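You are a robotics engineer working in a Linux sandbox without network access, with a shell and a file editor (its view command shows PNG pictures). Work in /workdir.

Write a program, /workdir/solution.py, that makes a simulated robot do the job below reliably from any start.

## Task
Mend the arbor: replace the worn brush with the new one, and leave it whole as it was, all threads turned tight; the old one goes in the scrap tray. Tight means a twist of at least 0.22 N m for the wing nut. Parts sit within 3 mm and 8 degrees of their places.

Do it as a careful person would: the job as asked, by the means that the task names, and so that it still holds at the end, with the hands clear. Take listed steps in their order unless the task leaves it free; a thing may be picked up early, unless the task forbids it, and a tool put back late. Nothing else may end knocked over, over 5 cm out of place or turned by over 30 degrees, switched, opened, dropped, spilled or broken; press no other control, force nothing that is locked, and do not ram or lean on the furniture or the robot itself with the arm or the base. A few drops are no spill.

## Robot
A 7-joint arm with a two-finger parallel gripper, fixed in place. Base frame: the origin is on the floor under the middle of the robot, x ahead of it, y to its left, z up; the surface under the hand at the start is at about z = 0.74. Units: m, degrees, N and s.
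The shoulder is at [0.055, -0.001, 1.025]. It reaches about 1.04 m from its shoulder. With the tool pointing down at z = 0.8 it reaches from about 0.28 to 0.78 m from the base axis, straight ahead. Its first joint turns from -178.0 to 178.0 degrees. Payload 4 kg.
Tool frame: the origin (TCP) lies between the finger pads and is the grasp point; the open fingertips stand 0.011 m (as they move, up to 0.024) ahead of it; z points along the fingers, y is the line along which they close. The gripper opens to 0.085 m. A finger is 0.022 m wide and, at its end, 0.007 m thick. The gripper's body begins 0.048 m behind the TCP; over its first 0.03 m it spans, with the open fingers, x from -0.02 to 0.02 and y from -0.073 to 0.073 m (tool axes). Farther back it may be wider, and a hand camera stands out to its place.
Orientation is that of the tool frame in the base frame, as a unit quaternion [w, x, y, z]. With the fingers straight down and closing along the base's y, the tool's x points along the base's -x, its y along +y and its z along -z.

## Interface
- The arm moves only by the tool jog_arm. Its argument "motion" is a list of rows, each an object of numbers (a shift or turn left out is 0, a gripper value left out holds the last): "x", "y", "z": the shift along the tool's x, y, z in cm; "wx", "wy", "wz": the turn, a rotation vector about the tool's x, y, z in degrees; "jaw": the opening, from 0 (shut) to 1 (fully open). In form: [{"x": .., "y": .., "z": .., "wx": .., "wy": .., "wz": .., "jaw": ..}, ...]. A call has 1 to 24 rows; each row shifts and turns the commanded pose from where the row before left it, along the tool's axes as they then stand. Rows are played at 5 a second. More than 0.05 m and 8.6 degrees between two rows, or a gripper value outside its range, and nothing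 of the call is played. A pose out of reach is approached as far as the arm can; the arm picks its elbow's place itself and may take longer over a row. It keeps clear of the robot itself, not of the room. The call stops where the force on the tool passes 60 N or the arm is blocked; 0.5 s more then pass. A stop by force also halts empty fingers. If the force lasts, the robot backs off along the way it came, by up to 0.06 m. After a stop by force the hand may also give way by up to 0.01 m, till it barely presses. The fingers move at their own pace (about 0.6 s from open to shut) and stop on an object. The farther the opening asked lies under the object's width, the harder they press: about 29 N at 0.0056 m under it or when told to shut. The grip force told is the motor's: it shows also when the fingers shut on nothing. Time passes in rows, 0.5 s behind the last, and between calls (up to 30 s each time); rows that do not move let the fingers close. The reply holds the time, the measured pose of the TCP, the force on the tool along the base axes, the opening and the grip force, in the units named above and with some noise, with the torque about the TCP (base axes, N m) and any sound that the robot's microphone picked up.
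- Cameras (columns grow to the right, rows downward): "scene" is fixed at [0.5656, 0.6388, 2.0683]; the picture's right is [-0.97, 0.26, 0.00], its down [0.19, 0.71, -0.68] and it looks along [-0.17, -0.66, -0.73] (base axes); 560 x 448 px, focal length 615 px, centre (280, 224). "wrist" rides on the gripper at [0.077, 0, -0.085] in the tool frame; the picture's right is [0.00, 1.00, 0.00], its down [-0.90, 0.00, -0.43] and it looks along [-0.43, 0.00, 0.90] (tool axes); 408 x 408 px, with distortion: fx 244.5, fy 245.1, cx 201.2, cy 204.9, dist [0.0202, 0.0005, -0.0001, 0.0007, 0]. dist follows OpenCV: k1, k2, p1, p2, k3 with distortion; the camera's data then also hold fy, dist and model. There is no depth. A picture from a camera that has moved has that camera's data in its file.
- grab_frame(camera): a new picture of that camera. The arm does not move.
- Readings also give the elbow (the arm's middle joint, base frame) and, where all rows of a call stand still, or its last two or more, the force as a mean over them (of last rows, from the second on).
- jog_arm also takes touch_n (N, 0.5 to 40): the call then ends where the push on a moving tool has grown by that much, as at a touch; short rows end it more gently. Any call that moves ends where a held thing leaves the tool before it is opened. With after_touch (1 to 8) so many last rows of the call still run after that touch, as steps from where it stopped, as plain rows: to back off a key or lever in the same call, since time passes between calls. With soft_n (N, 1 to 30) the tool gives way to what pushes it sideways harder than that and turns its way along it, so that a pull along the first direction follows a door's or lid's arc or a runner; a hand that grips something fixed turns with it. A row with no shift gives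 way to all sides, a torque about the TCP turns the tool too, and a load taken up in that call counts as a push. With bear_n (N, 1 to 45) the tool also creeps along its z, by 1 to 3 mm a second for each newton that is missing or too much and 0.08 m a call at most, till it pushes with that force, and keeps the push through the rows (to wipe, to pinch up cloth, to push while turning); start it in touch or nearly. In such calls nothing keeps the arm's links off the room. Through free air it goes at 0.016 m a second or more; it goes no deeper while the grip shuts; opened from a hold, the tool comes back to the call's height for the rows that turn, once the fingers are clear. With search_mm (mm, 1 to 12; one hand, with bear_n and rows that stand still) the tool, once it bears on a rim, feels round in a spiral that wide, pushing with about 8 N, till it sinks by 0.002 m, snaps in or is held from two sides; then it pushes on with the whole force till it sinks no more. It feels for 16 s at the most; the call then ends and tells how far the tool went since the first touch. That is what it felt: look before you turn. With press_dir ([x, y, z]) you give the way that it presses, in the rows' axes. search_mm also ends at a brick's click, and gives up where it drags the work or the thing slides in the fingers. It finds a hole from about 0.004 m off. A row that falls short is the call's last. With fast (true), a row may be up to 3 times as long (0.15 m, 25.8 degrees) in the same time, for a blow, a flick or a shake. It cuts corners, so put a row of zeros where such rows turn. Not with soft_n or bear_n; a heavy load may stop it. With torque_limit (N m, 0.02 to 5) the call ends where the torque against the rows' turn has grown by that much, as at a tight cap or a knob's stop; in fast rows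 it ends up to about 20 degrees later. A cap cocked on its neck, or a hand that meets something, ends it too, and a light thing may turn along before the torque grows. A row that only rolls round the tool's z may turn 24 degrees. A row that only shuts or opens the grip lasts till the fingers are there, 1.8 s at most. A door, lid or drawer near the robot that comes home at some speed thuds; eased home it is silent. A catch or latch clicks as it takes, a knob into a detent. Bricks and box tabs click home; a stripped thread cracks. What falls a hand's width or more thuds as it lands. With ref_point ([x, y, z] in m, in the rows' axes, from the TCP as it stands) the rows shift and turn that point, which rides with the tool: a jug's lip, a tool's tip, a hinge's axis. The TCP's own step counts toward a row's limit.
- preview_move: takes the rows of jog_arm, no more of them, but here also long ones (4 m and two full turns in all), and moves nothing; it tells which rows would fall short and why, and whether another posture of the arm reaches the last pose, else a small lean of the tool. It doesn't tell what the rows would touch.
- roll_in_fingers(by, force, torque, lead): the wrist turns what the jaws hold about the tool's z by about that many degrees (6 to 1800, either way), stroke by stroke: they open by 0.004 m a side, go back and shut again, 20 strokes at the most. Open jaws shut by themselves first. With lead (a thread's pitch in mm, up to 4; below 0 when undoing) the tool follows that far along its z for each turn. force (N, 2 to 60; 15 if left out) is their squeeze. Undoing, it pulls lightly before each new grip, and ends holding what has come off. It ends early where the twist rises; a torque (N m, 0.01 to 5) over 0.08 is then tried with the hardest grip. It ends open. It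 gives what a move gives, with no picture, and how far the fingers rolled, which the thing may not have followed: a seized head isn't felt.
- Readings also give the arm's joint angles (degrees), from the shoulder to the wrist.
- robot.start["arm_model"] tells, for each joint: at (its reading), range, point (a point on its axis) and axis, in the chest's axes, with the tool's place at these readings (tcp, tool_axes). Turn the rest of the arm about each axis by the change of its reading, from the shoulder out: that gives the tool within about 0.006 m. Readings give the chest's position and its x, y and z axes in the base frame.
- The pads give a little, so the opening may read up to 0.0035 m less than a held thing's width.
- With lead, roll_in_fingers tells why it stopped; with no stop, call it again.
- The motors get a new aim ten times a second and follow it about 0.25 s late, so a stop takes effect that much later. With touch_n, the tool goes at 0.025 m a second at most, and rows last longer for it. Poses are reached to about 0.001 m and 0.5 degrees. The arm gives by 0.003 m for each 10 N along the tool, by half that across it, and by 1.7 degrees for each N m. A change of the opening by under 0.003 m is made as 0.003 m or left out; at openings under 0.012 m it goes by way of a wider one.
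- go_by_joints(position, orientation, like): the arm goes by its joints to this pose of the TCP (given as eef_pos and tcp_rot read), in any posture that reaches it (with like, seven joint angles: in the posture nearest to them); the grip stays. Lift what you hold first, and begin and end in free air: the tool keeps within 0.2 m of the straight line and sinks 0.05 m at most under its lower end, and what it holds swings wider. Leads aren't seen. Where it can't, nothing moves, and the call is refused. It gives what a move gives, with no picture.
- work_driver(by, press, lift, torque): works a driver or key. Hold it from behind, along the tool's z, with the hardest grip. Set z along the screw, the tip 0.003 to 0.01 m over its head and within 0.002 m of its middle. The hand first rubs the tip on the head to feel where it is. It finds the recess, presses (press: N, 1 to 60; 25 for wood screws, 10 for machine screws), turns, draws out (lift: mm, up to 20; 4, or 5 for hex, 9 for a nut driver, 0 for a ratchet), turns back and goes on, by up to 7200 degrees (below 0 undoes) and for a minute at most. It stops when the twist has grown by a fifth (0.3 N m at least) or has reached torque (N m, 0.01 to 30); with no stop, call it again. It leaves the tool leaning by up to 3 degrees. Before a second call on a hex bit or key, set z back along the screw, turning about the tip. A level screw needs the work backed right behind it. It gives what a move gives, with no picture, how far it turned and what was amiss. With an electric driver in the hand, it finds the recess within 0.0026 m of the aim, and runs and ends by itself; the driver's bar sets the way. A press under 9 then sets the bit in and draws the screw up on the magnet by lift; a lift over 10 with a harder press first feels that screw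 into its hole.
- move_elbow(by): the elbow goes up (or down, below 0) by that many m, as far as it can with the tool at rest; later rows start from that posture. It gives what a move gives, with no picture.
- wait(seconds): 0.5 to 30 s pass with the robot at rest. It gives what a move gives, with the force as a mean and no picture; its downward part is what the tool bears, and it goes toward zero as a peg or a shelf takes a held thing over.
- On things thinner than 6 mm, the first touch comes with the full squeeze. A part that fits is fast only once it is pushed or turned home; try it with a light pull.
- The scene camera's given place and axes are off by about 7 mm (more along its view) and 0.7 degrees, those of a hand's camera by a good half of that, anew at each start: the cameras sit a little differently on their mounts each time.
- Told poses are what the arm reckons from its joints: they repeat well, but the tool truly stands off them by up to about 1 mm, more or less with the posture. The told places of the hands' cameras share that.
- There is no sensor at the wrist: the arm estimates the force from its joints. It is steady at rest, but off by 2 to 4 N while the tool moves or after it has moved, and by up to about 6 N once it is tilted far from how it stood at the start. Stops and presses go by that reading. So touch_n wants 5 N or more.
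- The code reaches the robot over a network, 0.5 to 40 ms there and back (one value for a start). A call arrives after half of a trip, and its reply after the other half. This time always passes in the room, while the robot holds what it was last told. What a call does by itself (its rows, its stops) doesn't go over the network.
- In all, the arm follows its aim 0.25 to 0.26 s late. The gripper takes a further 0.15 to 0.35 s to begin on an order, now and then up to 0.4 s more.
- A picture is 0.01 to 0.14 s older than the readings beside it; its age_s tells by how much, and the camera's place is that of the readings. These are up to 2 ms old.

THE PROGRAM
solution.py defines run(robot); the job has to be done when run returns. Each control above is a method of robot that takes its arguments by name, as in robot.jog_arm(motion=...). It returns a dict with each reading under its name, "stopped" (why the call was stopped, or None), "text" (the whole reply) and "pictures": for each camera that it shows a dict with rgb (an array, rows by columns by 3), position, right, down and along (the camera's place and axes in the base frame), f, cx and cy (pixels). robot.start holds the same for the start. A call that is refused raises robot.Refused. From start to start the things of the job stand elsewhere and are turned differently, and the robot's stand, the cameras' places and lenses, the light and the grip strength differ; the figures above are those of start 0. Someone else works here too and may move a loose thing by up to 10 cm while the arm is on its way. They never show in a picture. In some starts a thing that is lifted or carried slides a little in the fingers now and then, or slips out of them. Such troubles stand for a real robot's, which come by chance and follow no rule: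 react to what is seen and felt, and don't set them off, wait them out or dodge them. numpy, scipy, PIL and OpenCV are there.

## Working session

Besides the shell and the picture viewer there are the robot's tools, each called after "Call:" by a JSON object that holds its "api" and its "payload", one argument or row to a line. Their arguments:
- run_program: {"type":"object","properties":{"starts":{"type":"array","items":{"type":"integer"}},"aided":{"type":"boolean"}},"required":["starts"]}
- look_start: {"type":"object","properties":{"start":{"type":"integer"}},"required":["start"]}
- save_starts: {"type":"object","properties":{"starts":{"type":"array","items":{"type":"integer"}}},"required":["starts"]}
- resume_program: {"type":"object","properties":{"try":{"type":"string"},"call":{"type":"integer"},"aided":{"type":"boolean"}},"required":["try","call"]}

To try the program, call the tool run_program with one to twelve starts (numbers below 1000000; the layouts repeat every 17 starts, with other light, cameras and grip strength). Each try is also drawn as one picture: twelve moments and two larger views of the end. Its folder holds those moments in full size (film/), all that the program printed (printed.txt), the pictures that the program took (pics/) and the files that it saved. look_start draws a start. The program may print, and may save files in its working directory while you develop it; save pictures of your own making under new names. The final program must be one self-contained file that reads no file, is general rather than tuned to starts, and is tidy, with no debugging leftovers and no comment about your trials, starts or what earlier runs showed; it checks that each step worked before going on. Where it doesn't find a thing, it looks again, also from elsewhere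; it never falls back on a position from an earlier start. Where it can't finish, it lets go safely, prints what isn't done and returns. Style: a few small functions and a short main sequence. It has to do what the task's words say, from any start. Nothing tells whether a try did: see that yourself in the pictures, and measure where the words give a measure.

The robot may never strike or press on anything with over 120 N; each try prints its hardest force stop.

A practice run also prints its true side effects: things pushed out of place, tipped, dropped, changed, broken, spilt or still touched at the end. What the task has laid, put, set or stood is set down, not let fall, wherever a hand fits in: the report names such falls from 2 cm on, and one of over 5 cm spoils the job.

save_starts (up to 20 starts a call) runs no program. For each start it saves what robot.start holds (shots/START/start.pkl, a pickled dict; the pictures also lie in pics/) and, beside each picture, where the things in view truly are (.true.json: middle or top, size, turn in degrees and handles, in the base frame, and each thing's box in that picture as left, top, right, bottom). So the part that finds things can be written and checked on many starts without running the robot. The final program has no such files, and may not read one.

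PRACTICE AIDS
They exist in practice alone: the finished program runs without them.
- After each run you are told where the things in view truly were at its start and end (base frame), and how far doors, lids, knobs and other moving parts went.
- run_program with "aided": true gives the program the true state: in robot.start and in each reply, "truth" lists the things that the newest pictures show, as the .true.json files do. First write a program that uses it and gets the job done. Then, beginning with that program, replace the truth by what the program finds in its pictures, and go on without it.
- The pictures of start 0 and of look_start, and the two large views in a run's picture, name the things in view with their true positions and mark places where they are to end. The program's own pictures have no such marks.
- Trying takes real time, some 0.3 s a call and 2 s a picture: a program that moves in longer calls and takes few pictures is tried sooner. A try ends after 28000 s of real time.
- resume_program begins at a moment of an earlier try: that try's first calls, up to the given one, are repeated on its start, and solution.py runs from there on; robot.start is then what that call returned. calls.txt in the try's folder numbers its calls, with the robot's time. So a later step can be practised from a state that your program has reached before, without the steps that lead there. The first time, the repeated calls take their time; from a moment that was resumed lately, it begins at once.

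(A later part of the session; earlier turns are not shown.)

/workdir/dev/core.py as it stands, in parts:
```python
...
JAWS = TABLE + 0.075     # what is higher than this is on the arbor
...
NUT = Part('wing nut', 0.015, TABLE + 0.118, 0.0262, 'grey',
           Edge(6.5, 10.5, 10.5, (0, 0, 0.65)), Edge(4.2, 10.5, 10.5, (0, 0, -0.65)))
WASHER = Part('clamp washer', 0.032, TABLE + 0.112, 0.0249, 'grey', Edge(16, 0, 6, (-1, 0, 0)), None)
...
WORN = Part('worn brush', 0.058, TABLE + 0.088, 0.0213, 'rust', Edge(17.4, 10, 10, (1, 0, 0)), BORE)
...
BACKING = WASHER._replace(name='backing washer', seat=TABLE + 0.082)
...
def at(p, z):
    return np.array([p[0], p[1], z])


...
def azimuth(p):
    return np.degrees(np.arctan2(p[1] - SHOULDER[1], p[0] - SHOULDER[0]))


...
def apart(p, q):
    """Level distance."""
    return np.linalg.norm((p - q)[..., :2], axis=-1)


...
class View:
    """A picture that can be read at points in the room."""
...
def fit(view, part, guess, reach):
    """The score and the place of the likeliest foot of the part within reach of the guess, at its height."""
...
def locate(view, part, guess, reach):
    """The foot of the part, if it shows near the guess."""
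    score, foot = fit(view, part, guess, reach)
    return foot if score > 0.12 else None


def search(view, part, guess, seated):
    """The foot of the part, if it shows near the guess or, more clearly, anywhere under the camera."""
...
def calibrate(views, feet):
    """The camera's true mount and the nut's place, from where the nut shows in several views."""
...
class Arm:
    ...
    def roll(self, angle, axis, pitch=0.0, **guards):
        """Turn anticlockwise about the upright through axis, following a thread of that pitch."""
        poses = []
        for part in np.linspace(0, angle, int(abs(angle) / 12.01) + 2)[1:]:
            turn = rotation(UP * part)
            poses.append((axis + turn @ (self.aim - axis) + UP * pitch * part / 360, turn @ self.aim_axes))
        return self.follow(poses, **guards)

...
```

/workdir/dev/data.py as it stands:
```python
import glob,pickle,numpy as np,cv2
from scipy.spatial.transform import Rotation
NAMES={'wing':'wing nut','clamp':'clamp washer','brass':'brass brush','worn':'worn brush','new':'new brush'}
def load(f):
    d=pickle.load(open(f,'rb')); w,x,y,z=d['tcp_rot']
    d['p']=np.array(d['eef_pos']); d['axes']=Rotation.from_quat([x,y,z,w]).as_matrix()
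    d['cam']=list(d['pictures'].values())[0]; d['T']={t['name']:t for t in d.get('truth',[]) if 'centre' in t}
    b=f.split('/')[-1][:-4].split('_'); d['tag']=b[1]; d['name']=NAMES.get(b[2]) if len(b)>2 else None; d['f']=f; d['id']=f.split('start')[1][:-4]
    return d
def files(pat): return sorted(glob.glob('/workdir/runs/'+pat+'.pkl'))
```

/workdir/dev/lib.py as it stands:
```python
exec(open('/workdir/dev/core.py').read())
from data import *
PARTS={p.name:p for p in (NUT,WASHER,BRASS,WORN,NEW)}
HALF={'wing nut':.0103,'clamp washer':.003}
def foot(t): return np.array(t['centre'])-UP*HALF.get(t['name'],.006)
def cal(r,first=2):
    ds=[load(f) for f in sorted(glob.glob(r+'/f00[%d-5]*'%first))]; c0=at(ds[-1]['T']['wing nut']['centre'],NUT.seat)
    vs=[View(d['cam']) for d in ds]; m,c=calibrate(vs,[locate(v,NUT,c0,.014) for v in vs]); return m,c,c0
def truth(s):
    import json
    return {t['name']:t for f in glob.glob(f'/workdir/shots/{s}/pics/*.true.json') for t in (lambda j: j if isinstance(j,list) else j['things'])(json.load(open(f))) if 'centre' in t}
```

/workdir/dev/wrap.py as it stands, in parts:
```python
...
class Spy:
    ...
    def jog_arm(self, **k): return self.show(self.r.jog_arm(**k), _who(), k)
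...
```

```bash
cd /workdir/runs; for s in 2 4 9 13 15 22; do echo "== $s"; grep "height" 015_start$s/log.txt | awk '{printf "%s:%s ", $2,$4} END{print ""}'; grep "    rest" 015_start$s/log.txt | awk '{$1="";$3=""; printf "%s;", $0} END{print ""}'; grep -c search_mm 015_start$s/log.txt; grep -c " unscrew .*w 0.01" 015_start$s/log.txt;  done; cat > ../dev/stat.py <<'E'
import re,glob,sys,collections,numpy as np
S=collections.defaultdict(list)
for f in sorted(glob.glob('/workdir/runs/'+sys.argv[1]+'/log.txt')):
    tag=None
    for l in open(f):
        w=l.split()
        if w[0]=='PIC': tag=w[2]; n=w[1]
        if w[0] in('locate','search'):
            if w[3] in('False',) or ' None' in l[:45]: print('MISS',f.split('/')[-2],n,tag,l.strip()[:80]); continue
            m=re.search(r"'err', (\[.*?\])",l); S[(tag,w[1])].append([float(w[3]),*(eval(m.group(1)) if m else [0,0,0])])
for k in sorted(S):
    x=np.array(S[k]); e=np.hypot(x[:,1],x[:,2]); print(k,len(x),'score min %.2f med %.2f'%(x[:,0].min(),np.median(x[:,0])),'err med %.1f max %.1f'%(np.median(e),e.max()))
E
python3 ../dev/stat.py '015*'
```

```text
== 2
new:0.7476 wing:0.8576 clamp:0.8492 brass:0.8402 worn:0.8272 new:0.741 brass:0.7397 clamp:0.7399 wing:0.7416 wing:0.8657 
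 new  -0.0002 [-0.3 -0.1 21.3]; brass  -0.0017 [-1.1 -0.2 21.8]; clamp  -0.0008 [-1.3 -0.3 24.9]; wing  0.0001 [-1.2 -0. 26.2];
3
22
== 4
new:0.7487 wing:0.8579 clamp:0.8504 brass:0.8407 worn:0.828 new:0.7392 brass:0.7396 brass:0.8373 clamp:0.7384 wing:0.7417 wing:0.8653 
 new  -0.0001 [ 1.4 -0.7 21.3]; brass  -0.0002 [ 0.3 -0.7 21.8]; clamp  -0.0004 [ 0.8 -0.8 24.9]; wing  0.0009 [-0.3 -0.6 26.2];
2
22
== 9
new:0.7486 wing:0.8573 clamp:0.8531 brass:0.8409 worn:0.8288 new:0.7409 new:0.7399 brass:0.7403 clamp:0.7401 wing:0.7406 wing:0.8648 
 new  0.0002 [-0. 0.7 21.3]; brass  0.0003 [-1.2 0.5 21.8]; clamp  -0.0004 [-1.2 0.9 24.9]; wing  0.001 [ 0.4 0.8 26.2];
2
24
== 13
new:0.749 wing:0.8568 clamp:0.8513 brass:0.8403 worn:0.8254 new:0.7392 brass:0.7386 clamp:0.7387 wing:0.74 wing:0.8651 
 new  0.0001 [ 1.4 -0.3 21.3]; brass  -0.001 [ 0. -0.3 21.8]; clamp  0.0003 [ 0.9 -0.1 24.9]; wing  0.0005 [ 0.4 -0.5 26.2];
1
22
== 15
new:0.7477 wing:0.8576 clamp:0.8507 brass:0.8384 worn:0.8271 new:0.74 brass:0.7381 clamp:0.7391 wing:0.7387 wing:0.8657 
 new  -0.0003 [ 0.1 0.3 21.3]; brass  -0.0006 [ 0.1 0. 21.8]; clamp  0.0002 [ 0.6 -0.2 24.9]; wing  0.0017 [-0.7 0. 26.2];
0
22
== 22
new:0.7517 wing:0.8557 clamp:0.8503 brass:0.8428 worn:0.8297 new:0.7401 new:0.7391 brass:0.7435 clamp:0.7415 wing:0.7395 wing:0.8658 
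 new  0.0002 [-0.5 0.8 21.3]; brass  -0.0002 [-0.2 0.9 21.8]; clamp  -0.0006 [ 0.1 1.3 24.9]; wing  0.0002 [ 0.3 1. 26.2];
0
25
MISS 015_start13 7 sight search new brush False None
MISS 015_start15 7 sight search new brush False None
MISS 015_start2 7 sight search new brush False None
MISS 015_start22 7 sight search new brush False None
MISS 015_start4 7 sight search new brush False None
MISS 015_start9 7 sight search new brush False None
('approach', 'brass') 13 score min 0.55 med 0.77 err med 1.1 max 2.1
('approach', 'clamp') 12 score min 0.34 med 0.66 err med 1.3 max 2.1
('approach', 'new') 14 score min 0.56 med 0.89 err med 1.4 max 10.3
('approach', 'wing') 18 score min 0.46 med 0.71 err med 1.2 max 2.0
('approach', 'worn') 6 score min 0.46 med 0.53 err med 1.5 max 2.0
('find_arbor', 'clamp') 6 score min 0.50 med 0.54 err med 3.6 max 8.6
('find_arbor', 'wing') 30 score min 0.31 med 0.52 err med 3.1 max 9.9
('put_on_arbor', 'brass') 6 score min 0.78 med 0.85 err med 1.2 max 2.0
('put_on_arbor', 'clamp') 6 score min 0.38 med 0.59 err med 1.0 max 1.8
('put_on_arbor', 'new') 6 score min 0.85 med 0.89 err med 0.9 max 1.6
('put_on_arbor', 'wing') 6 score min 0.69 med 0.75 err med 1.3 max 1.7
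('release', 'brass') 12 score min 0.53 med 0.83 err med 1.1 max 2.3
('release', 'clamp') 12 score min 0.49 med 0.63 err med 1.1 max 2.1
('release', 'new') 12 score min 0.56 med 0.74 err med 1.1 max 2.6
('release', 'wing') 18 score min 0.45 med 0.72 err med 1.2 max 2.2
('release', 'worn') 6 score min 0.63 med 0.76 err med 1.1 max 1.8
('sight', 'backing') 6 score min 0.40 med 0.43 err med 0.0 max 0.0
('sight', 'brass') 19 score min 0.58 med 0.79 err med 1.6 max 3.1
('sight', 'clamp') 18 score min 0.31 med 0.73 err med 1.0 max 2.7
('sight', 'new') 26 score min 0.47 med 0.65 err med 1.4 max 17.0
('sight', 'wing') 18 score min 0.51 med 0.63 err med 1.2 max 2.5
('sight', 'worn') 6 score min 0.38 med 0.43 err med 1.3 max 2.1
('straddle', 'brass') 12 score min 0.61 med 0.83 err med 1.0 max 1.8
('straddle', 'clamp') 12 score min 0.18 med 0.61 err med 1.3 max 1.8
('straddle', 'new') 13 score min 0.83 med 0.91 err med 1.2 max 2.5
('straddle', 'wing') 18 score min 0.43 med 0.64 err med 1.1 max 2.0
('straddle', 'worn') 6 score min 0.49 med 0.55 err med 1.3 max 1.8
```

```bash
cd /workdir/runs; grep -B16 -A3 "^301.8" 015_start9/log.txt | cut -c1-260; grep -n "29[0-9]\.[0-9]" 015_start9/calls.txt | head -12 | cut -c1-200; grep -h "stopped" 015*/log.txt | grep -o "stopped.*" | sed 's/[0-9.]\+/N/g' | sort | uniq -c
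```

```text
281.4 straddle worn [0.4142, -0.5341, 0.849] F [1.9, -1.9, 0.1] Tz 0.07 w 0.0707 j7 1.3 ['touch_n']  
  PIC 31 straddle worn
    locate worn brush 0.49 ([0.4138, -0.5335, 0.828], 'err', [-1.2, 0.5, -0.0], 'tilt', 0, 'yaw', -146.0) off [-0.4, 0.5, 0.0]
283.1 squeeze worn [0.4143, -0.5339, 0.8489] F [2.0, -1.5, -0.2] Tz 0.01 w 0.058 j7 1.3   
285.6 pick worn [0.4145, -0.534, 0.8947] F [0.2, 0.3, -0.3] Tz -0.08 w 0.058 j7 1.3 ['touch_n']  
286.6 pick worn [0.4142, -0.5341, 0.9247] F [0.4, -0.2, -0.4] Tz -0.14 w 0.058 j7 1.3   
288.7 put_in_tray worn [0.2511, -0.694, 0.9544] F [0.4, -0.4, -1.1] Tz -0.13 w 0.058 j7 2.0   
  PIC 32 put_in_tray worn
291.2 set_down worn [0.2623, -0.7454, 0.9245] F [1.3, 0.1, -0.3] Tz -0.06 w 0.058 j7 57.8   
292.5 set_down worn [0.2632, -0.7463, 0.8065] F [0.3, -1.0, -0.2] Tz -0.05 w 0.058 j7 57.7   
294.5 set_down worn [0.263, -0.7455, 0.7725] F [0.0, -0.2, -0.7] Tz 0.01 w 0.058 j7 57.7 ['touch_n']  
296.4 set_down worn [0.263, -0.7461, 0.769] F [0.6, -0.5, 0.2] Tz 0.02 w 0.058 j7 57.7 ['touch_n'] stopped in row 7: the force on the tool changed by as much as was asked; the commanded pos 
297.5 release worn [0.263, -0.746, 0.7688] F [0.7, -0.4, -0.4] Tz 0.02 w 0.0707 j7 57.7   
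298.6 release worn [0.2631, -0.7458, 0.8138] F [0.2, -0.5, -0.4] Tz -0.04 w 0.0707 j7 57.7   
  PIC 33 release worn
    locate worn brush 0.63 ([0.2637, -0.749, 0.744], 'err', [-0.3, 1.0, -0.0], 'tilt', 0, 'yaw', -107.0) off [0.8, -3.5, 0.0]
301.8 survey new [0.2623, -0.7431, 0.9058] F [2.1, -1.1, -0.3] Tz -0.24 w 0.0707 j7 57.7   
305.4 survey new [0.3405, -0.4221, 1.0582] F [0.1, -0.6, 0.0] Tz -0.23 w 0.0707 j7 3.2   
  PIC 34 survey new
307.1 sight new [0.2767, -0.388, 0.9331] F [1.6, -0.8, -0.5] Tz 0.02 w 0.0707 j7 6.0   
180:180 291.2 s jog_arm
181:181 292.5 s jog_arm
182:182 294.5 s jog_arm
183:183 296.4 s jog_arm
184:184 297.5 s jog_arm
185:185 298.6 s jog_arm
186:186 298.6 s grab_frame
      8 stopped in row N: it sank and bears again, or is held from two sides; the commanded pose i 
     16 stopped in row N: the force on the tool changed by as much as was asked; the commanded po 
     46 stopped in row N: the force on the tool changed by as much as was asked; the commanded pos 
      1 stopped in row N: the held thing left the tool; the commanded pose is now the measured one 
      7 stopped in row N: the torque grew by the amount asked; the commanded pose is now the measu 
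```

```bash
cd /workdir/dev; cat > t10.py <<'E'
from lib import *
import sys
for r in sorted(glob.glob('/workdir/runs/'+sys.argv[1])):
    ds=[load(f) for f in sorted(glob.glob(r+'/f00[1-5]*'))]; c0=at(ds[-1]['T']['wing nut']['centre'],NUT.seat)
    vs=[View(d['cam']) for d in ds]; m,c=calibrate(vs,[locate(v,NUT,c0,.02) for v in vs]); print(r[-8:],m.round(2),((c-c0)*1000).round(1),'age',[round(d['cam']['age_s'],2) for d in ds])
    out=[]
    for f in sorted(glob.glob(r+'/f0*.pkl'))[1:]:
        d=load(f); n=d['name']
        if n not in d['T'] or n!='wing nut': continue
        t=foot(d['T'][n]); v=View(d['cam'],m)
        if apart(t,c0)>.003: continue
        x=locate(v,NUT,at(c,t[2]),.01)
        if x is None: continue
        y=d['axes'][:,1]; psi=(np.degrees(np.arctan2(-y[0],y[1]))-azimuth(c))%360
        print('    ',d['id'],'psi %.0f'%psi,'h %.0f'%((d['p'][2]-t[2])*1000),'err tool',((x-at(c,t[2]))@d['axes']*1000).round(1)[:2],'hand',((d['p']-c)@d['axes']*1000).round(1)[:2])
E
python3 t10.py '015_start[49]'; python3 t10.py '015_start22'
```

```text
5_start4 [-6.62  3.4   2.14 -0.24 -0.42 -0.08] [-0.8  0.5  0. ] age [0.13, 0.12, 0.13, 0.12, 0.13]
     4/f001_findarbor_wing psi 179 h 120 err tool [0.1 0.4] hand [4.6 8.4]
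     4/f002_findarbor_wing psi 269 h 60 err tool [ 0.  -0.1] hand [-8.8  4.4]
     4/f003_findarbor_wing psi 224 h 25 err tool [-0.3 -0. ] hand [-2.1  9.8]
     4/f004_findarbor_wing psi 134 h 24 err tool [-0.1  0. ] hand [9.4 2.2]
     4/f005_findarbor_wing psi 89 h 61 err tool [-2.1  0. ] hand [ 8.  -5.8]
     4/f013_survey_wing psi 180 h 222 err tool [-1.3 -1.2] hand [41.3 -0.7]
     4/f014_sight_wing psi 180 h 97 err tool [-1.3 -0.9] hand [-50.3   0.1]
     4/f015_approach_wing psi 98 h 70 err tool [-0.9 -0.2] hand [-1.3  0.2]
     4/f016_straddle_wing psi 98 h 26 err tool [-0.9 -0.1] hand [ 0.2 -0.4]
     4/f062_putonarbor_wing psi 180 h 27 err tool [-0.2 -0.5] hand [0.9 0.1]
     4/f063_release_wing psi 90 h 71 err tool [-0.6  0.3] hand [0.2 1.2]
     4/f064_sight_wing psi 180 h 90 err tool [-0.6 -0.9] hand [-50.3  -0.1]
     4/f065_approach_wing psi 92 h 70 err tool [-1.2 -0.1] hand [-0.3  0.4]
     4/f066_straddle_wing psi 92 h 27 err tool [-0.9 -0.1] hand [0.3 0.1]
     4/f067_release_wing psi 202 h 70 err tool [ 0.  -0.6] hand [0.1 0.4]
5_start9 [-2.27  1.8   2.25 -0.06  0.07  0.06] [-0.9  0.   0. ] age [0.03, 0.03, 0.04, 0.05, 0.05]
     9/f001_findarbor_wing psi 180 h 121 err tool [-0.2 -0.1] hand [2.6 1.7]
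     9/f002_findarbor_wing psi 270 h 60 err tool [-0.1 -0.1] hand [-1.3  2.2]
     9/f003_findarbor_wing psi 225 h 24 err tool [-0.2  0.2] hand [0.3 2.8]
     9/f004_findarbor_wing psi 135 h 24 err tool [-0.4 -0.1] hand [ 2.7 -0.4]
     9/f005_findarbor_wing psi 90 h 60 err tool [0.2 0. ] hand [ 1.2 -2.9]
     9/f013_survey_wing psi 180 h 222 err tool [ 0.5 -0. ] hand [-24.3   1.2]
     9/f014_sight_wing psi 180 h 97 err tool [ 0.1 -0. ] hand [-50.    0.1]
     9/f015_approach_wing psi 90 h 70 err tool [0.1 0.3] hand [-0.1  0. ]
     9/f016_straddle_wing psi 90 h 26 err tool [-0.1  0.2] hand [-0.3  0.2]
     9/f062_putonarbor_wing psi 180 h 27 err tool [0.3 1. ] hand [0.1 0.3]
     9/f063_release_wing psi 90 h 70 err tool [0.2 0.5] hand [-0.2 -0.6]
     9/f064_sight_wing psi 180 h 90 err tool [0. 0.] hand [-50.4   0.3]
     9/f065_approach_wing psi 92 h 71 err tool [-0.1  0.1] hand [0.2 0.6]
     9/f066_straddle_wing psi 92 h 26 err tool [-0.3  0.3] hand [-0.4  0. ]
     9/f067_release_wing psi 205 h 70 err tool [-0.2  0. ] hand [-0.7 -0.9]
_start22 [-0.13  0.43 -0.26  0.01  0.09  0.04] [ 1.3 -1.3  0. ] age [0.1, 0.12, 0.09, 0.1, 0.1]
     22/f001_findarbor_wing psi 180 h 120 err tool [-0.2  0. ] hand [1.6 0.4]
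     22/f002_findarbor_wing psi 270 h 60 err tool [ 0.8 -0.2] hand [0.1 0.8]
     22/f003_findarbor_wing psi 225 h 24 err tool [-0.6  0.3] hand [0.5 0.2]
     22/f004_findarbor_wing psi 135 h 24 err tool [-0.  -0.1] hand [ 0.5 -0.9]
     22/f005_findarbor_wing psi 90 h 60 err tool [-0.5  0. ] hand [-0.1 -0.8]
     22/f013_survey_wing psi 180 h 223 err tool [ 0.2 -0. ] hand [-25.2  -1.5]
     22/f014_sight_wing psi 180 h 97 err tool [0.4 0.1] hand [-50.1   0.7]
     22/f015_approach_wing psi 258 h 70 err tool [ 0.8 -0.4] hand [-0.4  0.2]
     22/f016_straddle_wing psi 258 h 26 err tool [ 0.  -0.2] hand [ 0.1 -0. ]
     22/f063_putonarbor_wing psi 180 h 26 err tool [-0.6  1.2] hand [-0.8  0.3]
     22/f064_release_wing psi 90 h 70 err tool [0.3 0.9] hand [-0.1 -0.1]
     22/f065_sight_wing psi 180 h 91 err tool [0.  0.8] hand [-50.3   0.1]
     22/f066_approach_wing psi 92 h 70 err tool [-0.1  0.6] hand [0.6 0.4]
     22/f067_straddle_wing psi 92 h 26 err tool [-0.6  0.7] hand [-0.3  0.7]
     22/f068_release_wing psi 230 h 71 err tool [ 0.  -0.4] hand [-0.  -1.2]
```

```bash
cd /workdir/runs; for s in 22 9 15; do echo == $s; grep -A9 -m1 "squeeze wing" 015_start$s/log.txt | cut -c1-120; done; grep -B12 -A3 "torque grew" 015_start22/log.txt | cut -c1-150 | tail -12;  tail -22 015_start22/log.txt | cut -c1-150
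```

```text
== 22
74.2 squeeze wing [0.7252, -0.043, 0.8839] F [-1.8, 0.5, 1.7] Tz 0.14 w 0.0161 j7 73.5   
74.9 unscrew wing [0.7254, -0.0431, 0.884] F [-1.6, 1.2, 1.1] Tz 0.04 w 0.0161 j7 85.0   
76.2 unscrew wing [0.7265, -0.0437, 0.884] F [-0.6, 0.3, 0.7] Tz -0.03 w 0.0528 j7 85.1   
79.8 unscrew wing [0.7261, -0.0431, 0.8842] F [0.5, 0.9, -1.0] Tz 0.07 w 0.0528 j7 -83.6   
81.3 squeeze wing [0.7253, -0.0434, 0.8845] F [-1.1, 0.9, 0.0] Tz 0.03 w 0.0161 j7 -83.6   
84.8 unscrew wing [0.7254, -0.0413, 0.8851] F [-3.1, 3.1, -0.1] Tz -0.02 w 0.0161 j7 85.1   
86.3 unscrew wing [0.7254, -0.0413, 0.8851] F [-0.4, 0.6, -1.1] Tz -0.05 w 0.0528 j7 85.3   
89.8 unscrew wing [0.7259, -0.0429, 0.8846] F [0.2, -0.1, 0.6] Tz 0.02 w 0.0528 j7 -83.7   
91.3 squeeze wing [0.7252, -0.0431, 0.8845] F [-2.0, 0.2, 0.6] Tz -0.01 w 0.0161 j7 -83.4   
94.8 unscrew wing [0.7253, -0.0414, 0.8851] F [-2.4, 2.5, -0.3] Tz -0.12 w 0.0161 j7 85.7   
== 9
73.9 squeeze wing [0.4147, -0.5342, 0.8842] F [2.5, -4.4, -0.2] Tz 0.13 w 0.016 j7 -80.3   
77.4 unscrew wing [0.4151, -0.5342, 0.8847] F [3.7, -2.0, 1.1] Tz 0.07 w 0.016 j7 83.9   
78.5 unscrew wing [0.414, -0.534, 0.8847] F [1.0, -0.7, 1.5] Tz 0.08 w 0.0527 j7 83.5   
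82.0 unscrew wing [0.4144, -0.5341, 0.8851] F [-0.3, -1.0, 0.5] Tz -0.03 w 0.0527 j7 -80.5   
83.3 squeeze wing [0.4147, -0.5344, 0.884] F [1.1, -3.0, 1.0] Tz 0.1 w 0.016 j7 -79.9   
86.8 unscrew wing [0.4153, -0.5339, 0.8846] F [3.6, -0.1, 0.3] Tz 0.01 w 0.016 j7 83.7   
88.2 unscrew wing [0.4141, -0.5343, 0.8851] F [1.7, -0.1, -0.1] Tz -0.04 w 0.0527 j7 83.8   
91.7 unscrew wing [0.4143, -0.5339, 0.8856] F [0.4, -0.7, 0.4] Tz 0.12 w 0.0527 j7 -80.5   
93.2 squeeze wing [0.4148, -0.5342, 0.8855] F [1.8, -3.2, 0.6] Tz 0.03 w 0.016 j7 -80.5   
96.7 unscrew wing [0.415, -0.5343, 0.886] F [3.5, -1.9, 0.0] Tz 0.03 w 0.016 j7 83.5   
== 15
68.2 squeeze wing [0.3771, -0.1628, 0.8841] F [1.3, -0.3, 1.8] Tz 0.21 w 0.0161 j7 11.3   
70.3 unscrew wing [0.3766, -0.1616, 0.8845] F [-1.5, 0.0, 1.0] Tz 0.14 w 0.0161 j7 90.5   
71.7 unscrew wing [0.3773, -0.1627, 0.884] F [0.3, -1.5, 0.6] Tz 0.12 w 0.0527 j7 90.6   
75.2 unscrew wing [0.3765, -0.1629, 0.8842] F [-0.1, -2.4, 1.5] Tz 0.16 w 0.0527 j7 -64.7   
76.7 squeeze wing [0.3762, -0.1626, 0.8843] F [-1.4, -1.5, 1.9] Tz 0.15 w 0.0161 j7 -64.8   
80.3 unscrew wing [0.3763, -0.1625, 0.8849] F [-2.5, 2.9, 0.4] Tz 0.08 w 0.0161 j7 89.4   
81.6 unscrew wing [0.377, -0.1625, 0.8849] F [-0.1, 0.4, 0.3] Tz -0.03 w 0.0527 j7 89.4   
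85.1 unscrew wing [0.3765, -0.163, 0.8851] F [-0.9, -0.7, 0.5] Tz -0.06 w 0.0527 j7 -65.9   
86.5 squeeze wing [0.376, -0.1627, 0.8852] F [-2.4, 0.3, 0.9] Tz -0.09 w 0.0161 j7 -65.9   
90.0 unscrew wing [0.3765, -0.1622, 0.8857] F [-2.0, 0.7, 1.3] Tz -0.06 w 0.0161 j7 90.6   
580.8 screw wing [0.7256, -0.0418, 0.8855] F [-2.5, 1.7, 0.0] Tz -0.05 w 0.0148 j7 -83.5 ['torque_limit']  
581.9 screw wing [0.726, -0.0428, 0.8851] F [-0.3, -0.2, 0.0] Tz -0.15 w 0.0528 j7 -83.1   
585.4 screw wing [0.7257, -0.0437, 0.8854] F [-0.2, -0.8, 0.7] Tz 0.0 w 0.0528 j7 85.3   
586.9 squeeze wing [0.7252, -0.0432, 0.8849] F [-1.2, -1.5, 1.2] Tz -0.01 w 0.0148 j7 85.0   
590.4 screw wing [0.7255, -0.0414, 0.8842] F [-1.7, 2.2, -0.9] Tz 0.05 w 0.0148 j7 -83.1 ['torque_limit']  
591.5 screw wing [0.7262, -0.0435, 0.8841] F [-1.1, -0.1, 0.2] Tz -0.07 w 0.0528 j7 -83.1   
595.1 screw wing [0.7261, -0.0435, 0.884] F [-1.2, -0.3, 0.2] Tz -0.15 w 0.0528 j7 85.9   
596.8 squeeze wing [0.7254, -0.0435, 0.8846] F [-2.7, 0.4, 0.0] Tz -0.27 w 0.0148 j7 85.9   
597.8 screw wing [0.7254, -0.0431, 0.8846] F [-0.8, 0.6, -0.9] Tz -0.14 w 0.0151 j7 73.9 ['torque_limit'] stopped in row 3: the torque grew by the amo
598.5 screw wing [0.7252, -0.0433, 0.8846] F [-1.7, 0.0, -0.4] Tz -0.01 w 0.0148 j7 70.7   
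599.2 screw wing [0.7252, -0.0431, 0.8846] F [-0.5, 0.6, 0.3] Tz 0.05 w 0.0148 j7 67.4   
599.9 screw wing [0.7253, -0.043, 0.8846] F [0.0, -0.3, 0.5] Tz 0.2 w 0.0151 j7 63.9   
580.8 screw wing [0.7256, -0.0418, 0.8855] F [-2.5, 1.7, 0.0] Tz -0.05 w 0.0148 j7 -83.5 ['torque_limit']  
581.9 screw wing [0.726, -0.0428, 0.8851] F [-0.3, -0.2, 0.0] Tz -0.15 w 0.0528 j7 -83.1   
585.4 screw wing [0.7257, -0.0437, 0.8854] F [-0.2, -0.8, 0.7] Tz 0.0 w 0.0528 j7 85.3   
586.9 squeeze wing [0.7252, -0.0432, 0.8849] F [-1.2, -1.5, 1.2] Tz -0.01 w 0.0148 j7 85.0   
590.4 screw wing [0.7255, -0.0414, 0.8842] F [-1.7, 2.2, -0.9] Tz 0.05 w 0.0148 j7 -83.1 ['torque_limit']  
591.5 screw wing [0.7262, -0.0435, 0.8841] F [-1.1, -0.1, 0.2] Tz -0.07 w 0.0528 j7 -83.1   
595.1 screw wing [0.7261, -0.0435, 0.884] F [-1.2, -0.3, 0.2] Tz -0.15 w 0.0528 j7 85.9   
596.8 squeeze wing [0.7254, -0.0435, 0.8846] F [-2.7, 0.4, 0.0] Tz -0.27 w 0.0148 j7 85.9   
597.8 screw wing [0.7254, -0.0431, 0.8846] F [-0.8, 0.6, -0.9] Tz -0.14 w 0.0151 j7 73.9 ['torque_limit'] stopped in row 3: the torque grew by the amo
598.5 screw wing [0.7252, -0.0433, 0.8846] F [-1.7, 0.0, -0.4] Tz -0.01 w 0.0148 j7 70.7   
599.2 screw wing [0.7252, -0.0431, 0.8846] F [-0.5, 0.6, 0.3] Tz 0.05 w 0.0148 j7 67.4   
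599.9 screw wing [0.7253, -0.043, 0.8846] F [0.0, -0.3, 0.5] Tz 0.2 w 0.0151 j7 63.9   
600.6 screw wing [0.7253, -0.043, 0.8846] F [0.9, -0.4, -0.2] Tz 0.25 w 0.0151 j7 60.2   
601.3 screw wing [0.7256, -0.043, 0.8845] F [0.1, 0.1, -0.7] Tz 0.36 w 0.0156 j7 56.7   
602.0 screw wing [0.7256, -0.043, 0.8845] F [0.8, -0.2, 0.0] Tz 0.54 w 0.0156 j7 52.9   
602.8 screw wing [0.7256, -0.0429, 0.8845] F [0.2, -0.7, -0.3] Tz 0.62 w 0.0156 j7 49.2   
603.9 release wing [0.7256, -0.0432, 0.8845] F [-0.1, 0.0, -1.0] Tz -0.17 w 0.0536 j7 47.9   
604.8 release wing [0.7257, -0.0425, 0.9283] F [0.0, 0.4, -1.1] Tz -0.08 w 0.0536 j7 48.2   
  PIC 68 release wing
    locate wing nut 0.55 ([0.7261, -0.0429, 0.858], 'err', [1.1, -0.9, 0.3], 'tilt', 0, 'yaw', 75.0) off [-0.2, 0.4, 0.0]
605.9 let_go wing [0.7257, -0.0425, 0.9282] F [0.1, 0.3, -0.9] Tz -0.09 w 0.0663 j7 48.2   
607.5 - wing [0.7248, -0.0423, 1.0231] F [0.6, -0.6, 0.0] Tz -0.08 w 0.0663 j7 49.6   
```

```bash
cd /workdir; cp solution.py dev/sol_v1.py; cat > solution.py <<'E'
def run(robot):
    print(robot.start['eef_pos'], robot.start['tcp_rot'])
    import numpy as np
    from scipy.spatial.transform import Rotation
    p=robot.start
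    A=Rotation.from_quat(np.roll(p['tcp_rot'],-1)).as_matrix()
    def up(d,n,**k):
        s=np.array([0,0,d/n])@A*100
        r=robot.jog_arm(motion=[dict(x=s[0],y=s[1],z=s[2])]*n,**k); print(r['text'], '\nSTOPPED', r['stopped'], '\n')
    up(.085,3); up(.008,1); up(.004,1); up(.03,1); up(-.05,2)
E
```

```text
(no output)
```

Call:
{"api": "resume_program", "payload": {
  "try": "015_start9",
  "call": 185
}}

```text
start 9: the program ran to its end; ended at 304 s after 5 calls; force stops 0; side effects: none; picture: runs/016_start9/film.png
truly, at the start (base frame, m): arbor vise middle [0.408, -0.539, 0.804], turned -146.0 degrees; new brush middle [0.601, -0.397, 0.755], turned -158.0 degrees; brass brush middle [0.415, -0.534, 0.846], turned -146.0 degrees; clamp washer middle [0.415, -0.534, 0.855], turned -146.0 degrees; wing nut middle [0.415, -0.534, 0.868], turned -146.0 degrees; worn brush middle [0.415, -0.534, 0.834], turned -146.0 degrees; scrap tray top [0.264, -0.746, 0.744], turned -107.0 degrees
truly, at the end (base frame, m): arbor vise middle [0.408, -0.539, 0.804], turned -146.0 degrees; clamp washer middle [0.415, -0.534, 0.825], turned -146.0 degrees; new brush middle [0.302, -0.434, 0.746], turned -153.0 degrees; brass brush middle [0.471, -0.367, 0.746], turned -91.0 degrees; clamp washer middle [0.238, -0.547, 0.743], turned -140.0 degrees; wing nut middle [0.394, -0.382, 0.75], turned -14.0 degrees; worn brush middle [0.264, -0.75, 0.75], turned -107.0 degrees; scrap tray top [0.264, -0.746, 0.744], turned -107.0 degrees; scrap tray middle [0.264, -0.746, 0.757], turned -107.0 degrees; leaflet middle [0.691, -0.721, 0.873], turned -132.0 degrees
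.2623, -0.744, 0.8986]
tcp_rot: [0.085, 0.985, -0.148, 0.038]
force: [1.7, -0.9, 0.2]
wrist_torque: [0.09, 0.32, -0.17]
gripper_width: 0.0707
grasp_force: 0.0
joint angles: [-75.0, 75.5, 0.0, 1.1, -0.2, 92.6, 57.8]
elbow: [0.1611, -0.3949, 1.13]
joints allow a turn about the tool's z of: [0.0, 0.0]
chest position: [-0.0, 0.0001, 1.0247]
chest axes: [[1.0, 0.0, 0.0], [0.0, 1.0, 0.0], [0.0, 0.0, 1.0]] 
STOPPED None 

time_s: 301.3
eef_pos: [0.2622, -0.744, 0.8985]
tcp_rot: [0.085, 0.985, -0.148, 0.038]
force: [1.7, -0.9, 0.1]
wrist_torque: [0.08, 0.31, -0.18]
gripper_width: 0.0707
grasp_force: 0.0
joint angles: [-75.0, 75.5, 0.0, 1.2, -0.2, 92.6, 57.8]
elbow: [0.1611, -0.3949, 1.13]
out of reach, approached as far as the arm can: row 1 (row 1: joint 4 at its end (1 is at the shoulder); short by 0.009 m and 0.0 degrees)
joints allow a turn about the tool's z of: [230.0, -110.0]
chest position: [-0.0, 0.0001, 1.0247]
chest axes: [[1.0, 0.0, 0.0], [0.0, 1.0, 0.0], [0.0, 0.0, 1.0]] 
STOPPED None 

time_s: 302.0
eef_pos: [0.2623, -0.7438, 0.9025]
tcp_rot: [0.086, 0.985, -0.148, 0.039]
force: [1.3, -1.5, 0.4]
wrist_torque: [0.25, 0.24, -0.05]
gripper_width: 0.0707
grasp_force: 0.0
joint angles: [-75.0, 75.2, 0.0, 1.2, -0.2, 92.8, 57.8]
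elbow: [0.1601, -0.394, 1.1322]
joints allow a turn about the tool's z of: [230.0, -110.0]
chest position: [-0.0, 0.0001, 1.0247]
chest axes: [[1.0, 0.0, 0.0], [0.0, 1.0, 0.0], [0.0, 0.0, 1.0]] 
STOPPED None 

time_s: 303.2
eef_pos: [0.2625, -0.7424, 0.9127]
tcp_rot: [0.088, 0.984, -0.148, 0.04]
force: [0.0, -1.0, 0.4]
wrist_torque: [0.17, 0.05, -0.13]
gripper_width: 0.0707
grasp_force: 0.0
joint angles: [-74.9, 73.9, 2.1, 2.1, -2.2, 92.8, 57.8]
elbow: [0.1601, -0.3919, 1.141]
out of reach, approached as far as the arm can: row 1 (row 1: joint 4 at its end (1 is at the shoulder); short by 0.02 m and 0.0 degrees)
joints allow a turn about the tool's z of: [230.0, -110.0]
chest position: [-0.0, 0.0001, 1.0247]
chest axes: [[1.0, 0.0, 0.0], [0.0, 1.0, 0.0], [0.0, 0.0, 1.0]] 
STOPPED None 

time_s: 304.4
eef_pos: [0.2629, -0.7426, 0.8626]
tcp_rot: [0.089, 0.984, -0.148, 0.041]
force: [0.9, -0.1, -1.0]
wrist_torque: [-0.03, 0.17, -0.06]
gripper_width: 0.0707
grasp_force: 0.1
joint angles: [-74.6, 70.1, 2.0, 20.1, -2.1, 78.7, 58.2]
elbow: [0.1599, -0.3828, 1.168]
joints allow a turn about the tool's z of: [240.0, -120.0]
chest position: [-0.0, 0.0001, 1.0247]
chest axes: [[1.0, 0.0, 0.0], [0.0, 1.0, 0.0], [0.0, 0.0, 1.0]] 
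STOPPED None
```

```bash
cd /workdir; cp dev/sol_v1.py solution.py; for s in 2 15; do echo == $s; grep " screw wing" runs/015_start$s/log.txt | awk '{ if ($0 ~ /w 0.01/) print }' | sed 's/screw wing//' | awk '{s=""; if ($0 ~ /stopped/) s="STOP"; else if ($0 ~ /torque_limit/) s="stroke"; printf "[z%s Fz%s T%s j%s %s] ", $4,$8,$10,$14,s} END{print ""}' | tr -d ']' ; done; for s in 2 4 9 13 15 22; do grep "locate wing\|search wing" runs/015_start$s/log.txt | grep -o "0\.[0-9]*\], 'err.*" | awk '{printf "%s/%s ", $1,$(9)} END{print ""}' | tr -d "],)"; done
```

```text
== 2
[z0.8904 Fz0.4 T-0.1 j-52.8 stroke [z0.8904 Fz2.3 T-0.07 j-53.0 stroke [z0.8898 Fz2.9 T0.09 j-52.9 stroke [z0.8889 Fz0.9 T-0.02 j-52.9 stroke [z0.8883 Fz2.3 T0.18 j-53.0 stroke [z0.8879 Fz1.2 T-0.07 j-52.7 stroke [z0.8869 Fz0.9 T-0.1 j-53.1 stroke [z0.8867 Fz3.0 T-0.02 j-53.2 stroke [z0.8858 Fz3.3 T0.03 j-53.3 stroke [z0.8849 Fz1.2 T0.0 j-53.1 stroke [z0.885 Fz1.7 T0.07 j67.1 STOP [z0.885 Fz0.0 T0.12 j63.6  [z0.885 Fz2.6 T0.03 j60.3  [z0.8849 Fz-0.9 T0.11 j56.8  [z0.8849 Fz-0.5 T-0.01 j53.5  [z0.8849 Fz0.7 T0.02 j49.9  [z0.8849 Fz1.9 T0.13 j46.5  [z0.8849 Fz0.9 T0.08 j43.3  [z0.8849 Fz1.0 T0.03 j39.6  [z0.8849 Fz0.8 T-0.02 j36.2  [z0.8848 Fz1.0 T0.07 j32.8  [z0.8848 Fz1.1 T0.06 j29.5  [z0.8848 Fz0.8 T0.13 j26.1  [z0.8848 Fz0.1 T0.03 j22.7  [z0.8848 Fz1.8 T-0.01 j19.2  [z0.8848 Fz0.9 T-0.01 j15.9  [z0.8848 Fz-0.9 T0.1 j12.6  [z0.8847 Fz0.9 T0.12 j8.9  [z0.8847 Fz1.5 T0.0 j6.0  [z0.8847 Fz1.6 T0.09 j2.6  [z0.8847 Fz1.4 T0.04 j-1.0  [z0.8847 Fz1.4 T0.01 j-4.2  [z0.8847 Fz0.6 T-0.11 j-7.4  [z0.8847 Fz2.5 T-0.03 j-11.0  [z0.8846 Fz0.2 T0.09 j-14.2  [z0.8846 Fz2.9 T0.03 j-17.5  [z0.8846 Fz0.4 T-0.11 j-20.7  [z0.8846 Fz-0.2 T-0.09 j-24.0  [z0.8846 Fz2.6 T0.02 j-27.3  [z0.8846 Fz0.7 T-0.13 j-30.8  [z0.8845 Fz0.5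 T0.0 j-32.8  [z0.8845 Fz1.2 T-0.02 j-35.8  [z0.8845 Fz2.1 T0.0 j-39.2  [z0.8845 Fz1.2 T-0.05 j-42.4  [z0.8845 Fz0.7 T-0.08 j-45.6  [z0.8845 Fz2.3 T0.06 j-48.8  [z0.8845 Fz1.6 T0.12 j-52.2  [z0.8844 Fz-0.3 T0.09 j-55.3  [z0.8844 Fz0.6 T0.21 j-58.8  [z0.8845 Fz2.5 T0.29 j-61.8  [z0.8852 Fz2.9 T-0.14 j73.7 STOP [z0.8852 Fz0.1 T0.2 j70.9  [z0.8852 Fz0.9 T0.53 j68.0  [z0.8851 Fz0.8 T0.28 j64.0  [z0.8851 Fz1.2 T0.14 j60.6  [z0.8851 Fz1.4 T0.19 j57.2  [z0.8851 Fz1.6 T0.39 j53.9  [z0.8851 Fz-0.2 T0.48 j50.6  [z0.8851 Fz3.2 T0.44 j47.2  [z0.8851 Fz1.9 T0.44 j44.0  [z0.8851 Fz-0.3 T0.69 j40.6  
== 15
[z0.8911 Fz2.3 T0.14 j-66.4 stroke [z0.891 Fz2.1 T0.04 j-67.1 stroke [z0.8904 Fz1.6 T-0.02 j-67.0 stroke [z0.8894 Fz0.0 T0.19 j-67.2 stroke [z0.889 Fz1.8 T-0.09 j-66.8 stroke [z0.8884 Fz1.0 T0.04 j-66.8 stroke [z0.8879 Fz2.6 T0.17 j-67.0 stroke [z0.8869 Fz0.7 T0.0 j-66.8 stroke [z0.8869 Fz0.5 T0.03 j-66.9 stroke [z0.8859 Fz1.4 T0.04 j-66.7 stroke [z0.8853 Fz0.4 T0.07 j-67.2 stroke [z0.8849 Fz0.0 T0.11 j-67.3 stroke [z0.8842 Fz2.4 T0.33 j-66.0 stroke [z0.8842 Fz1.0 T0.02 j43.6 STOP [z0.8842 Fz1.6 T0.55 j41.3  [z0.8842 Fz1.4 T0.68 j38.0  
0.858/-106.0 0.858/-106.0 0.858/-106.0 0.858/-106.0 0.858/-106.0 0.858/-106.0 0.858/-106.0 0.858/-106.0 0.74/-89.0 0.74/-89.0 0.74/-89.0 0.74/-89.0 0.8824/-69.0 0.865/-160.0 0.865/-160.0 0.865/-160.0 0.865/-160.0 0.858/-18.0 
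0.858/-145.0 0.858/-145.0 0.858/-145.0 0.858/-145.0 0.858/-145.0 0.858/-145.0 0.858/-145.0 0.858/-145.0 0.74/-38.0 0.74/-38.0 0.74/-38.0 0.74/-38.0 0.8825/-61.0 0.865/-149.0 0.865/-149.0 0.865/-149.0 0.865/-149.0 0.858/-9.0 
0.858/-146.0 0.858/-146.0 0.858/-146.0 0.858/-146.0 0.858/-146.0 0.858/-146.0 0.858/-146.0 0.858/-146.0 0.74/-14.0 0.74/-14.0 0.74/-14.0 0.74/-14.0 0.8833/-56.0 0.865/-145.0 0.865/-145.0 0.865/-145.0 0.8648/-145.0 0.858/-4.0 
0.858/-57.0 0.858/-57.0 0.858/-57.0 0.858/-57.0 0.858/-57.0 0.858/-57.0 0.858/-57.0 0.858/-57.0 0.74/-40.0 0.74/-40.0 0.74/-40.0 0.74/-40.0 0.8832/3.0 0.865/-87.0 0.865/-87.0 0.865/-87.0 0.865/-87.0 0.858/87.0 
0.858/-25.0 0.858/-25.0 0.858/-25.0 0.858/-25.0 0.858/-25.0 0.858/-25.0 0.858/-25.0 0.858/-25.0 0.74/-19.0 0.74/-19.0 0.74/-19.0 0.74/-19.0 0.8822/-27.0 0.865/-113.0 0.865/-113.0 0.865/-113.0 0.865/-113.0 0.858/-149.0 
0.858/-103.0 0.858/-103.0 0.858/-103.0 0.858/-103.0 0.858/-103.0 0.858/-103.0 0.858/-103.0 0.858/-103.0 0.74/55.0 0.74/55.0 0.74/55.0 0.74/55.0 0.8827/-3.0 0.865/-93.0 0.865/-93.0 0.865/-93.0 0.865/-93.0 0.858/75.0 
```

```bash
cd /workdir/dev; cat > t11.py <<'E'
from lib import *
import collections
D=[]
for r in sorted(glob.glob('/workdir/runs/01[245]_*')):
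    if '/015' in r: m=None; c=at(load(glob.glob(r+'/f005*')[0])['T']['wing nut']['centre'],0)
    else: m,c,_=cal(r)
    for f in sorted(glob.glob(r+'/f0*.pkl'))[6:]:
        d=load(f); v=View(d['cam'],d['mount'] if m is None else m)
        if d['name'] in('clamp washer','worn brush') and d['name'] in d['T'] and d['tag'] in('far','near','around','parked','onarbor','mounted','sight','approach','straddle','release','putonarbor','overarbor'):
            t=foot(d['T'][d['name']]); D.append((d['name'],d['tag']+('^' if t[2]>JAWS else '_'),v,t))
        if d['tag']=='bare' or f.endswith('sight_backing.pkl'): D.append(('backing',d['tag'],v,at(c,BACKING.seat)))
for name,part,mixes in (('clamp washer',WASHER,[(-1,0,0),(-1,0,.3),(-1.2,0,.6),(-1.5,0,1),(-1.2,-.3,.8)]),('worn brush',WORN,[(1,0,0),(1.6,0,0),(2,-1,0),(2,0,-1)]),('backing',BACKING,[(-1,0,0),(0,-1,0),(0,-1.5,.7),(-.5,-1,.7),(0,-2,1.5)])):
    for mix in mixes:
        p=part._replace(rim=part.rim._replace(mix=mix)); S=collections.defaultdict(list); E=[]
        for n,tag,v,t in D:
            if n==name: s,x=fit(v,p,t,.008); S[tag].append(s); E.append(apart(x,t))
        print(name,mix,'err %.1f/%.1f'%(np.median(E)*1000,max(E)*1000),' '.join('%s %.2f/%.2f'%(k[:6]+k[-1],min(S[k]),np.median(S[k])) for k in sorted(S)))
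E
python3 t11.py
```

```text
clamp washer (-1, 0, 0) err 1.0/2.7 approa^ 0.61/0.78 approa_ 0.32/0.53 around_ 0.26/0.37 far__ 0.42/0.53 mounte^ 0.46/0.73 near__ 0.37/0.46 onarbo^ 0.57/0.72 overar^ 0.33/0.55 parked_ 0.40/0.48 putona^ 0.34/0.56 releas^ 0.64/0.72 releas_ 0.49/0.56 sight^^ 0.71/0.78 sight__ 0.31/0.52 stradd^ 0.62/0.72 stradd_ 0.17/0.45
clamp washer (-1, 0, 0.3) err 1.0/2.7 approa^ 0.54/0.73 approa_ 0.37/0.52 around_ 0.33/0.39 far__ 0.43/0.50 mounte^ 0.55/0.66 near__ 0.39/0.47 onarbo^ 0.60/0.67 overar^ 0.27/0.49 parked_ 0.42/0.48 putona^ 0.38/0.50 releas^ 0.55/0.67 releas_ 0.46/0.54 sight^^ 0.67/0.80 sight__ 0.36/0.50 stradd^ 0.57/0.66 stradd_ 0.27/0.44
clamp washer (-1.2, 0, 0.6) err 1.1/3.6 approa^ 0.46/0.66 approa_ 0.44/0.55 around_ 0.41/0.47 far__ 0.46/0.52 mounte^ 0.56/0.61 near__ 0.46/0.52 onarbo^ 0.52/0.69 overar^ 0.25/0.49 parked_ 0.48/0.53 putona^ 0.34/0.47 releas^ 0.49/0.62 releas_ 0.51/0.57 sight^^ 0.64/0.86 sight__ 0.42/0.54 stradd^ 0.49/0.65 stradd_ 0.35/0.48
clamp washer (-1.5, 0, 1) err 1.2/4.0 approa^ 0.38/0.70 approa_ 0.51/0.57 around_ 0.33/0.48 far__ 0.50/0.56 mounte^ 0.58/0.75 near__ 0.52/0.58 onarbo^ 0.64/0.73 overar^ 0.24/0.48 parked_ 0.52/0.58 putona^ 0.35/0.42 releas^ 0.42/0.73 releas_ 0.55/0.59 sight^^ 0.71/0.95 sight__ 0.49/0.59 stradd^ 0.57/0.69 stradd_ 0.40/0.49
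clamp washer (-1.2, -0.3, 0.8) err 1.1/3.6 approa^ 0.51/0.73 approa_ 0.48/0.59 around_ 0.44/0.50 far__ 0.49/0.56 mounte^ 0.64/0.69 near__ 0.49/0.57 onarbo^ 0.55/0.75 overar^ 0.28/0.52 parked_ 0.52/0.57 putona^ 0.39/0.52 releas^ 0.53/0.66 releas_ 0.56/0.62 sight^^ 0.71/0.96 sight__ 0.46/0.58 stradd^ 0.54/0.71 stradd_ 0.38/0.51
worn brush (1, 0, 0) err 1.2/2.2 approa^ 0.44/0.52 onarbo^ 0.43/0.51 parked_ 0.68/0.78 releas_ 0.63/0.76 sight^^ 0.38/0.44 stradd^ 0.51/0.55
worn brush (1.6, 0, 0) err 1.2/2.2 approa^ 0.57/0.68 onarbo^ 0.56/0.67 parked_ 0.75/0.86 releas_ 0.70/0.84 sight^^ 0.51/0.57 stradd^ 0.67/0.71
worn brush (2, -1, 0) err 1.2/2.1 approa^ 0.44/0.55 onarbo^ 0.46/0.52 parked_ 0.70/0.79 releas_ 0.63/0.78 sight^^ 0.42/0.47 stradd^ 0.50/0.58
worn brush (2, 0, -1) err 1.1/2.1 approa^ 0.44/0.52 onarbo^ 0.46/0.49 parked_ 0.72/0.79 releas_ 0.66/0.79 sight^^ 0.43/0.49 stradd^ 0.46/0.61
backing (-1, 0, 0) err 0.8/3.2 baree 0.31/0.48 sightt 0.41/0.44
backing (0, -1, 0) err 0.8/2.9 baree 0.43/0.54 sightt 0.53/0.55
backing (0, -1.5, 0.7) err 0.8/2.9 baree 0.45/0.54 sightt 0.55/0.56
backing (-0.5, -1, 0.7) err 0.8/2.9 baree 0.41/0.48 sightt 0.50/0.50
backing (0, -2, 1.5) err 0.8/2.9 baree 0.44/0.47 sightt 0.50/0.56
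```

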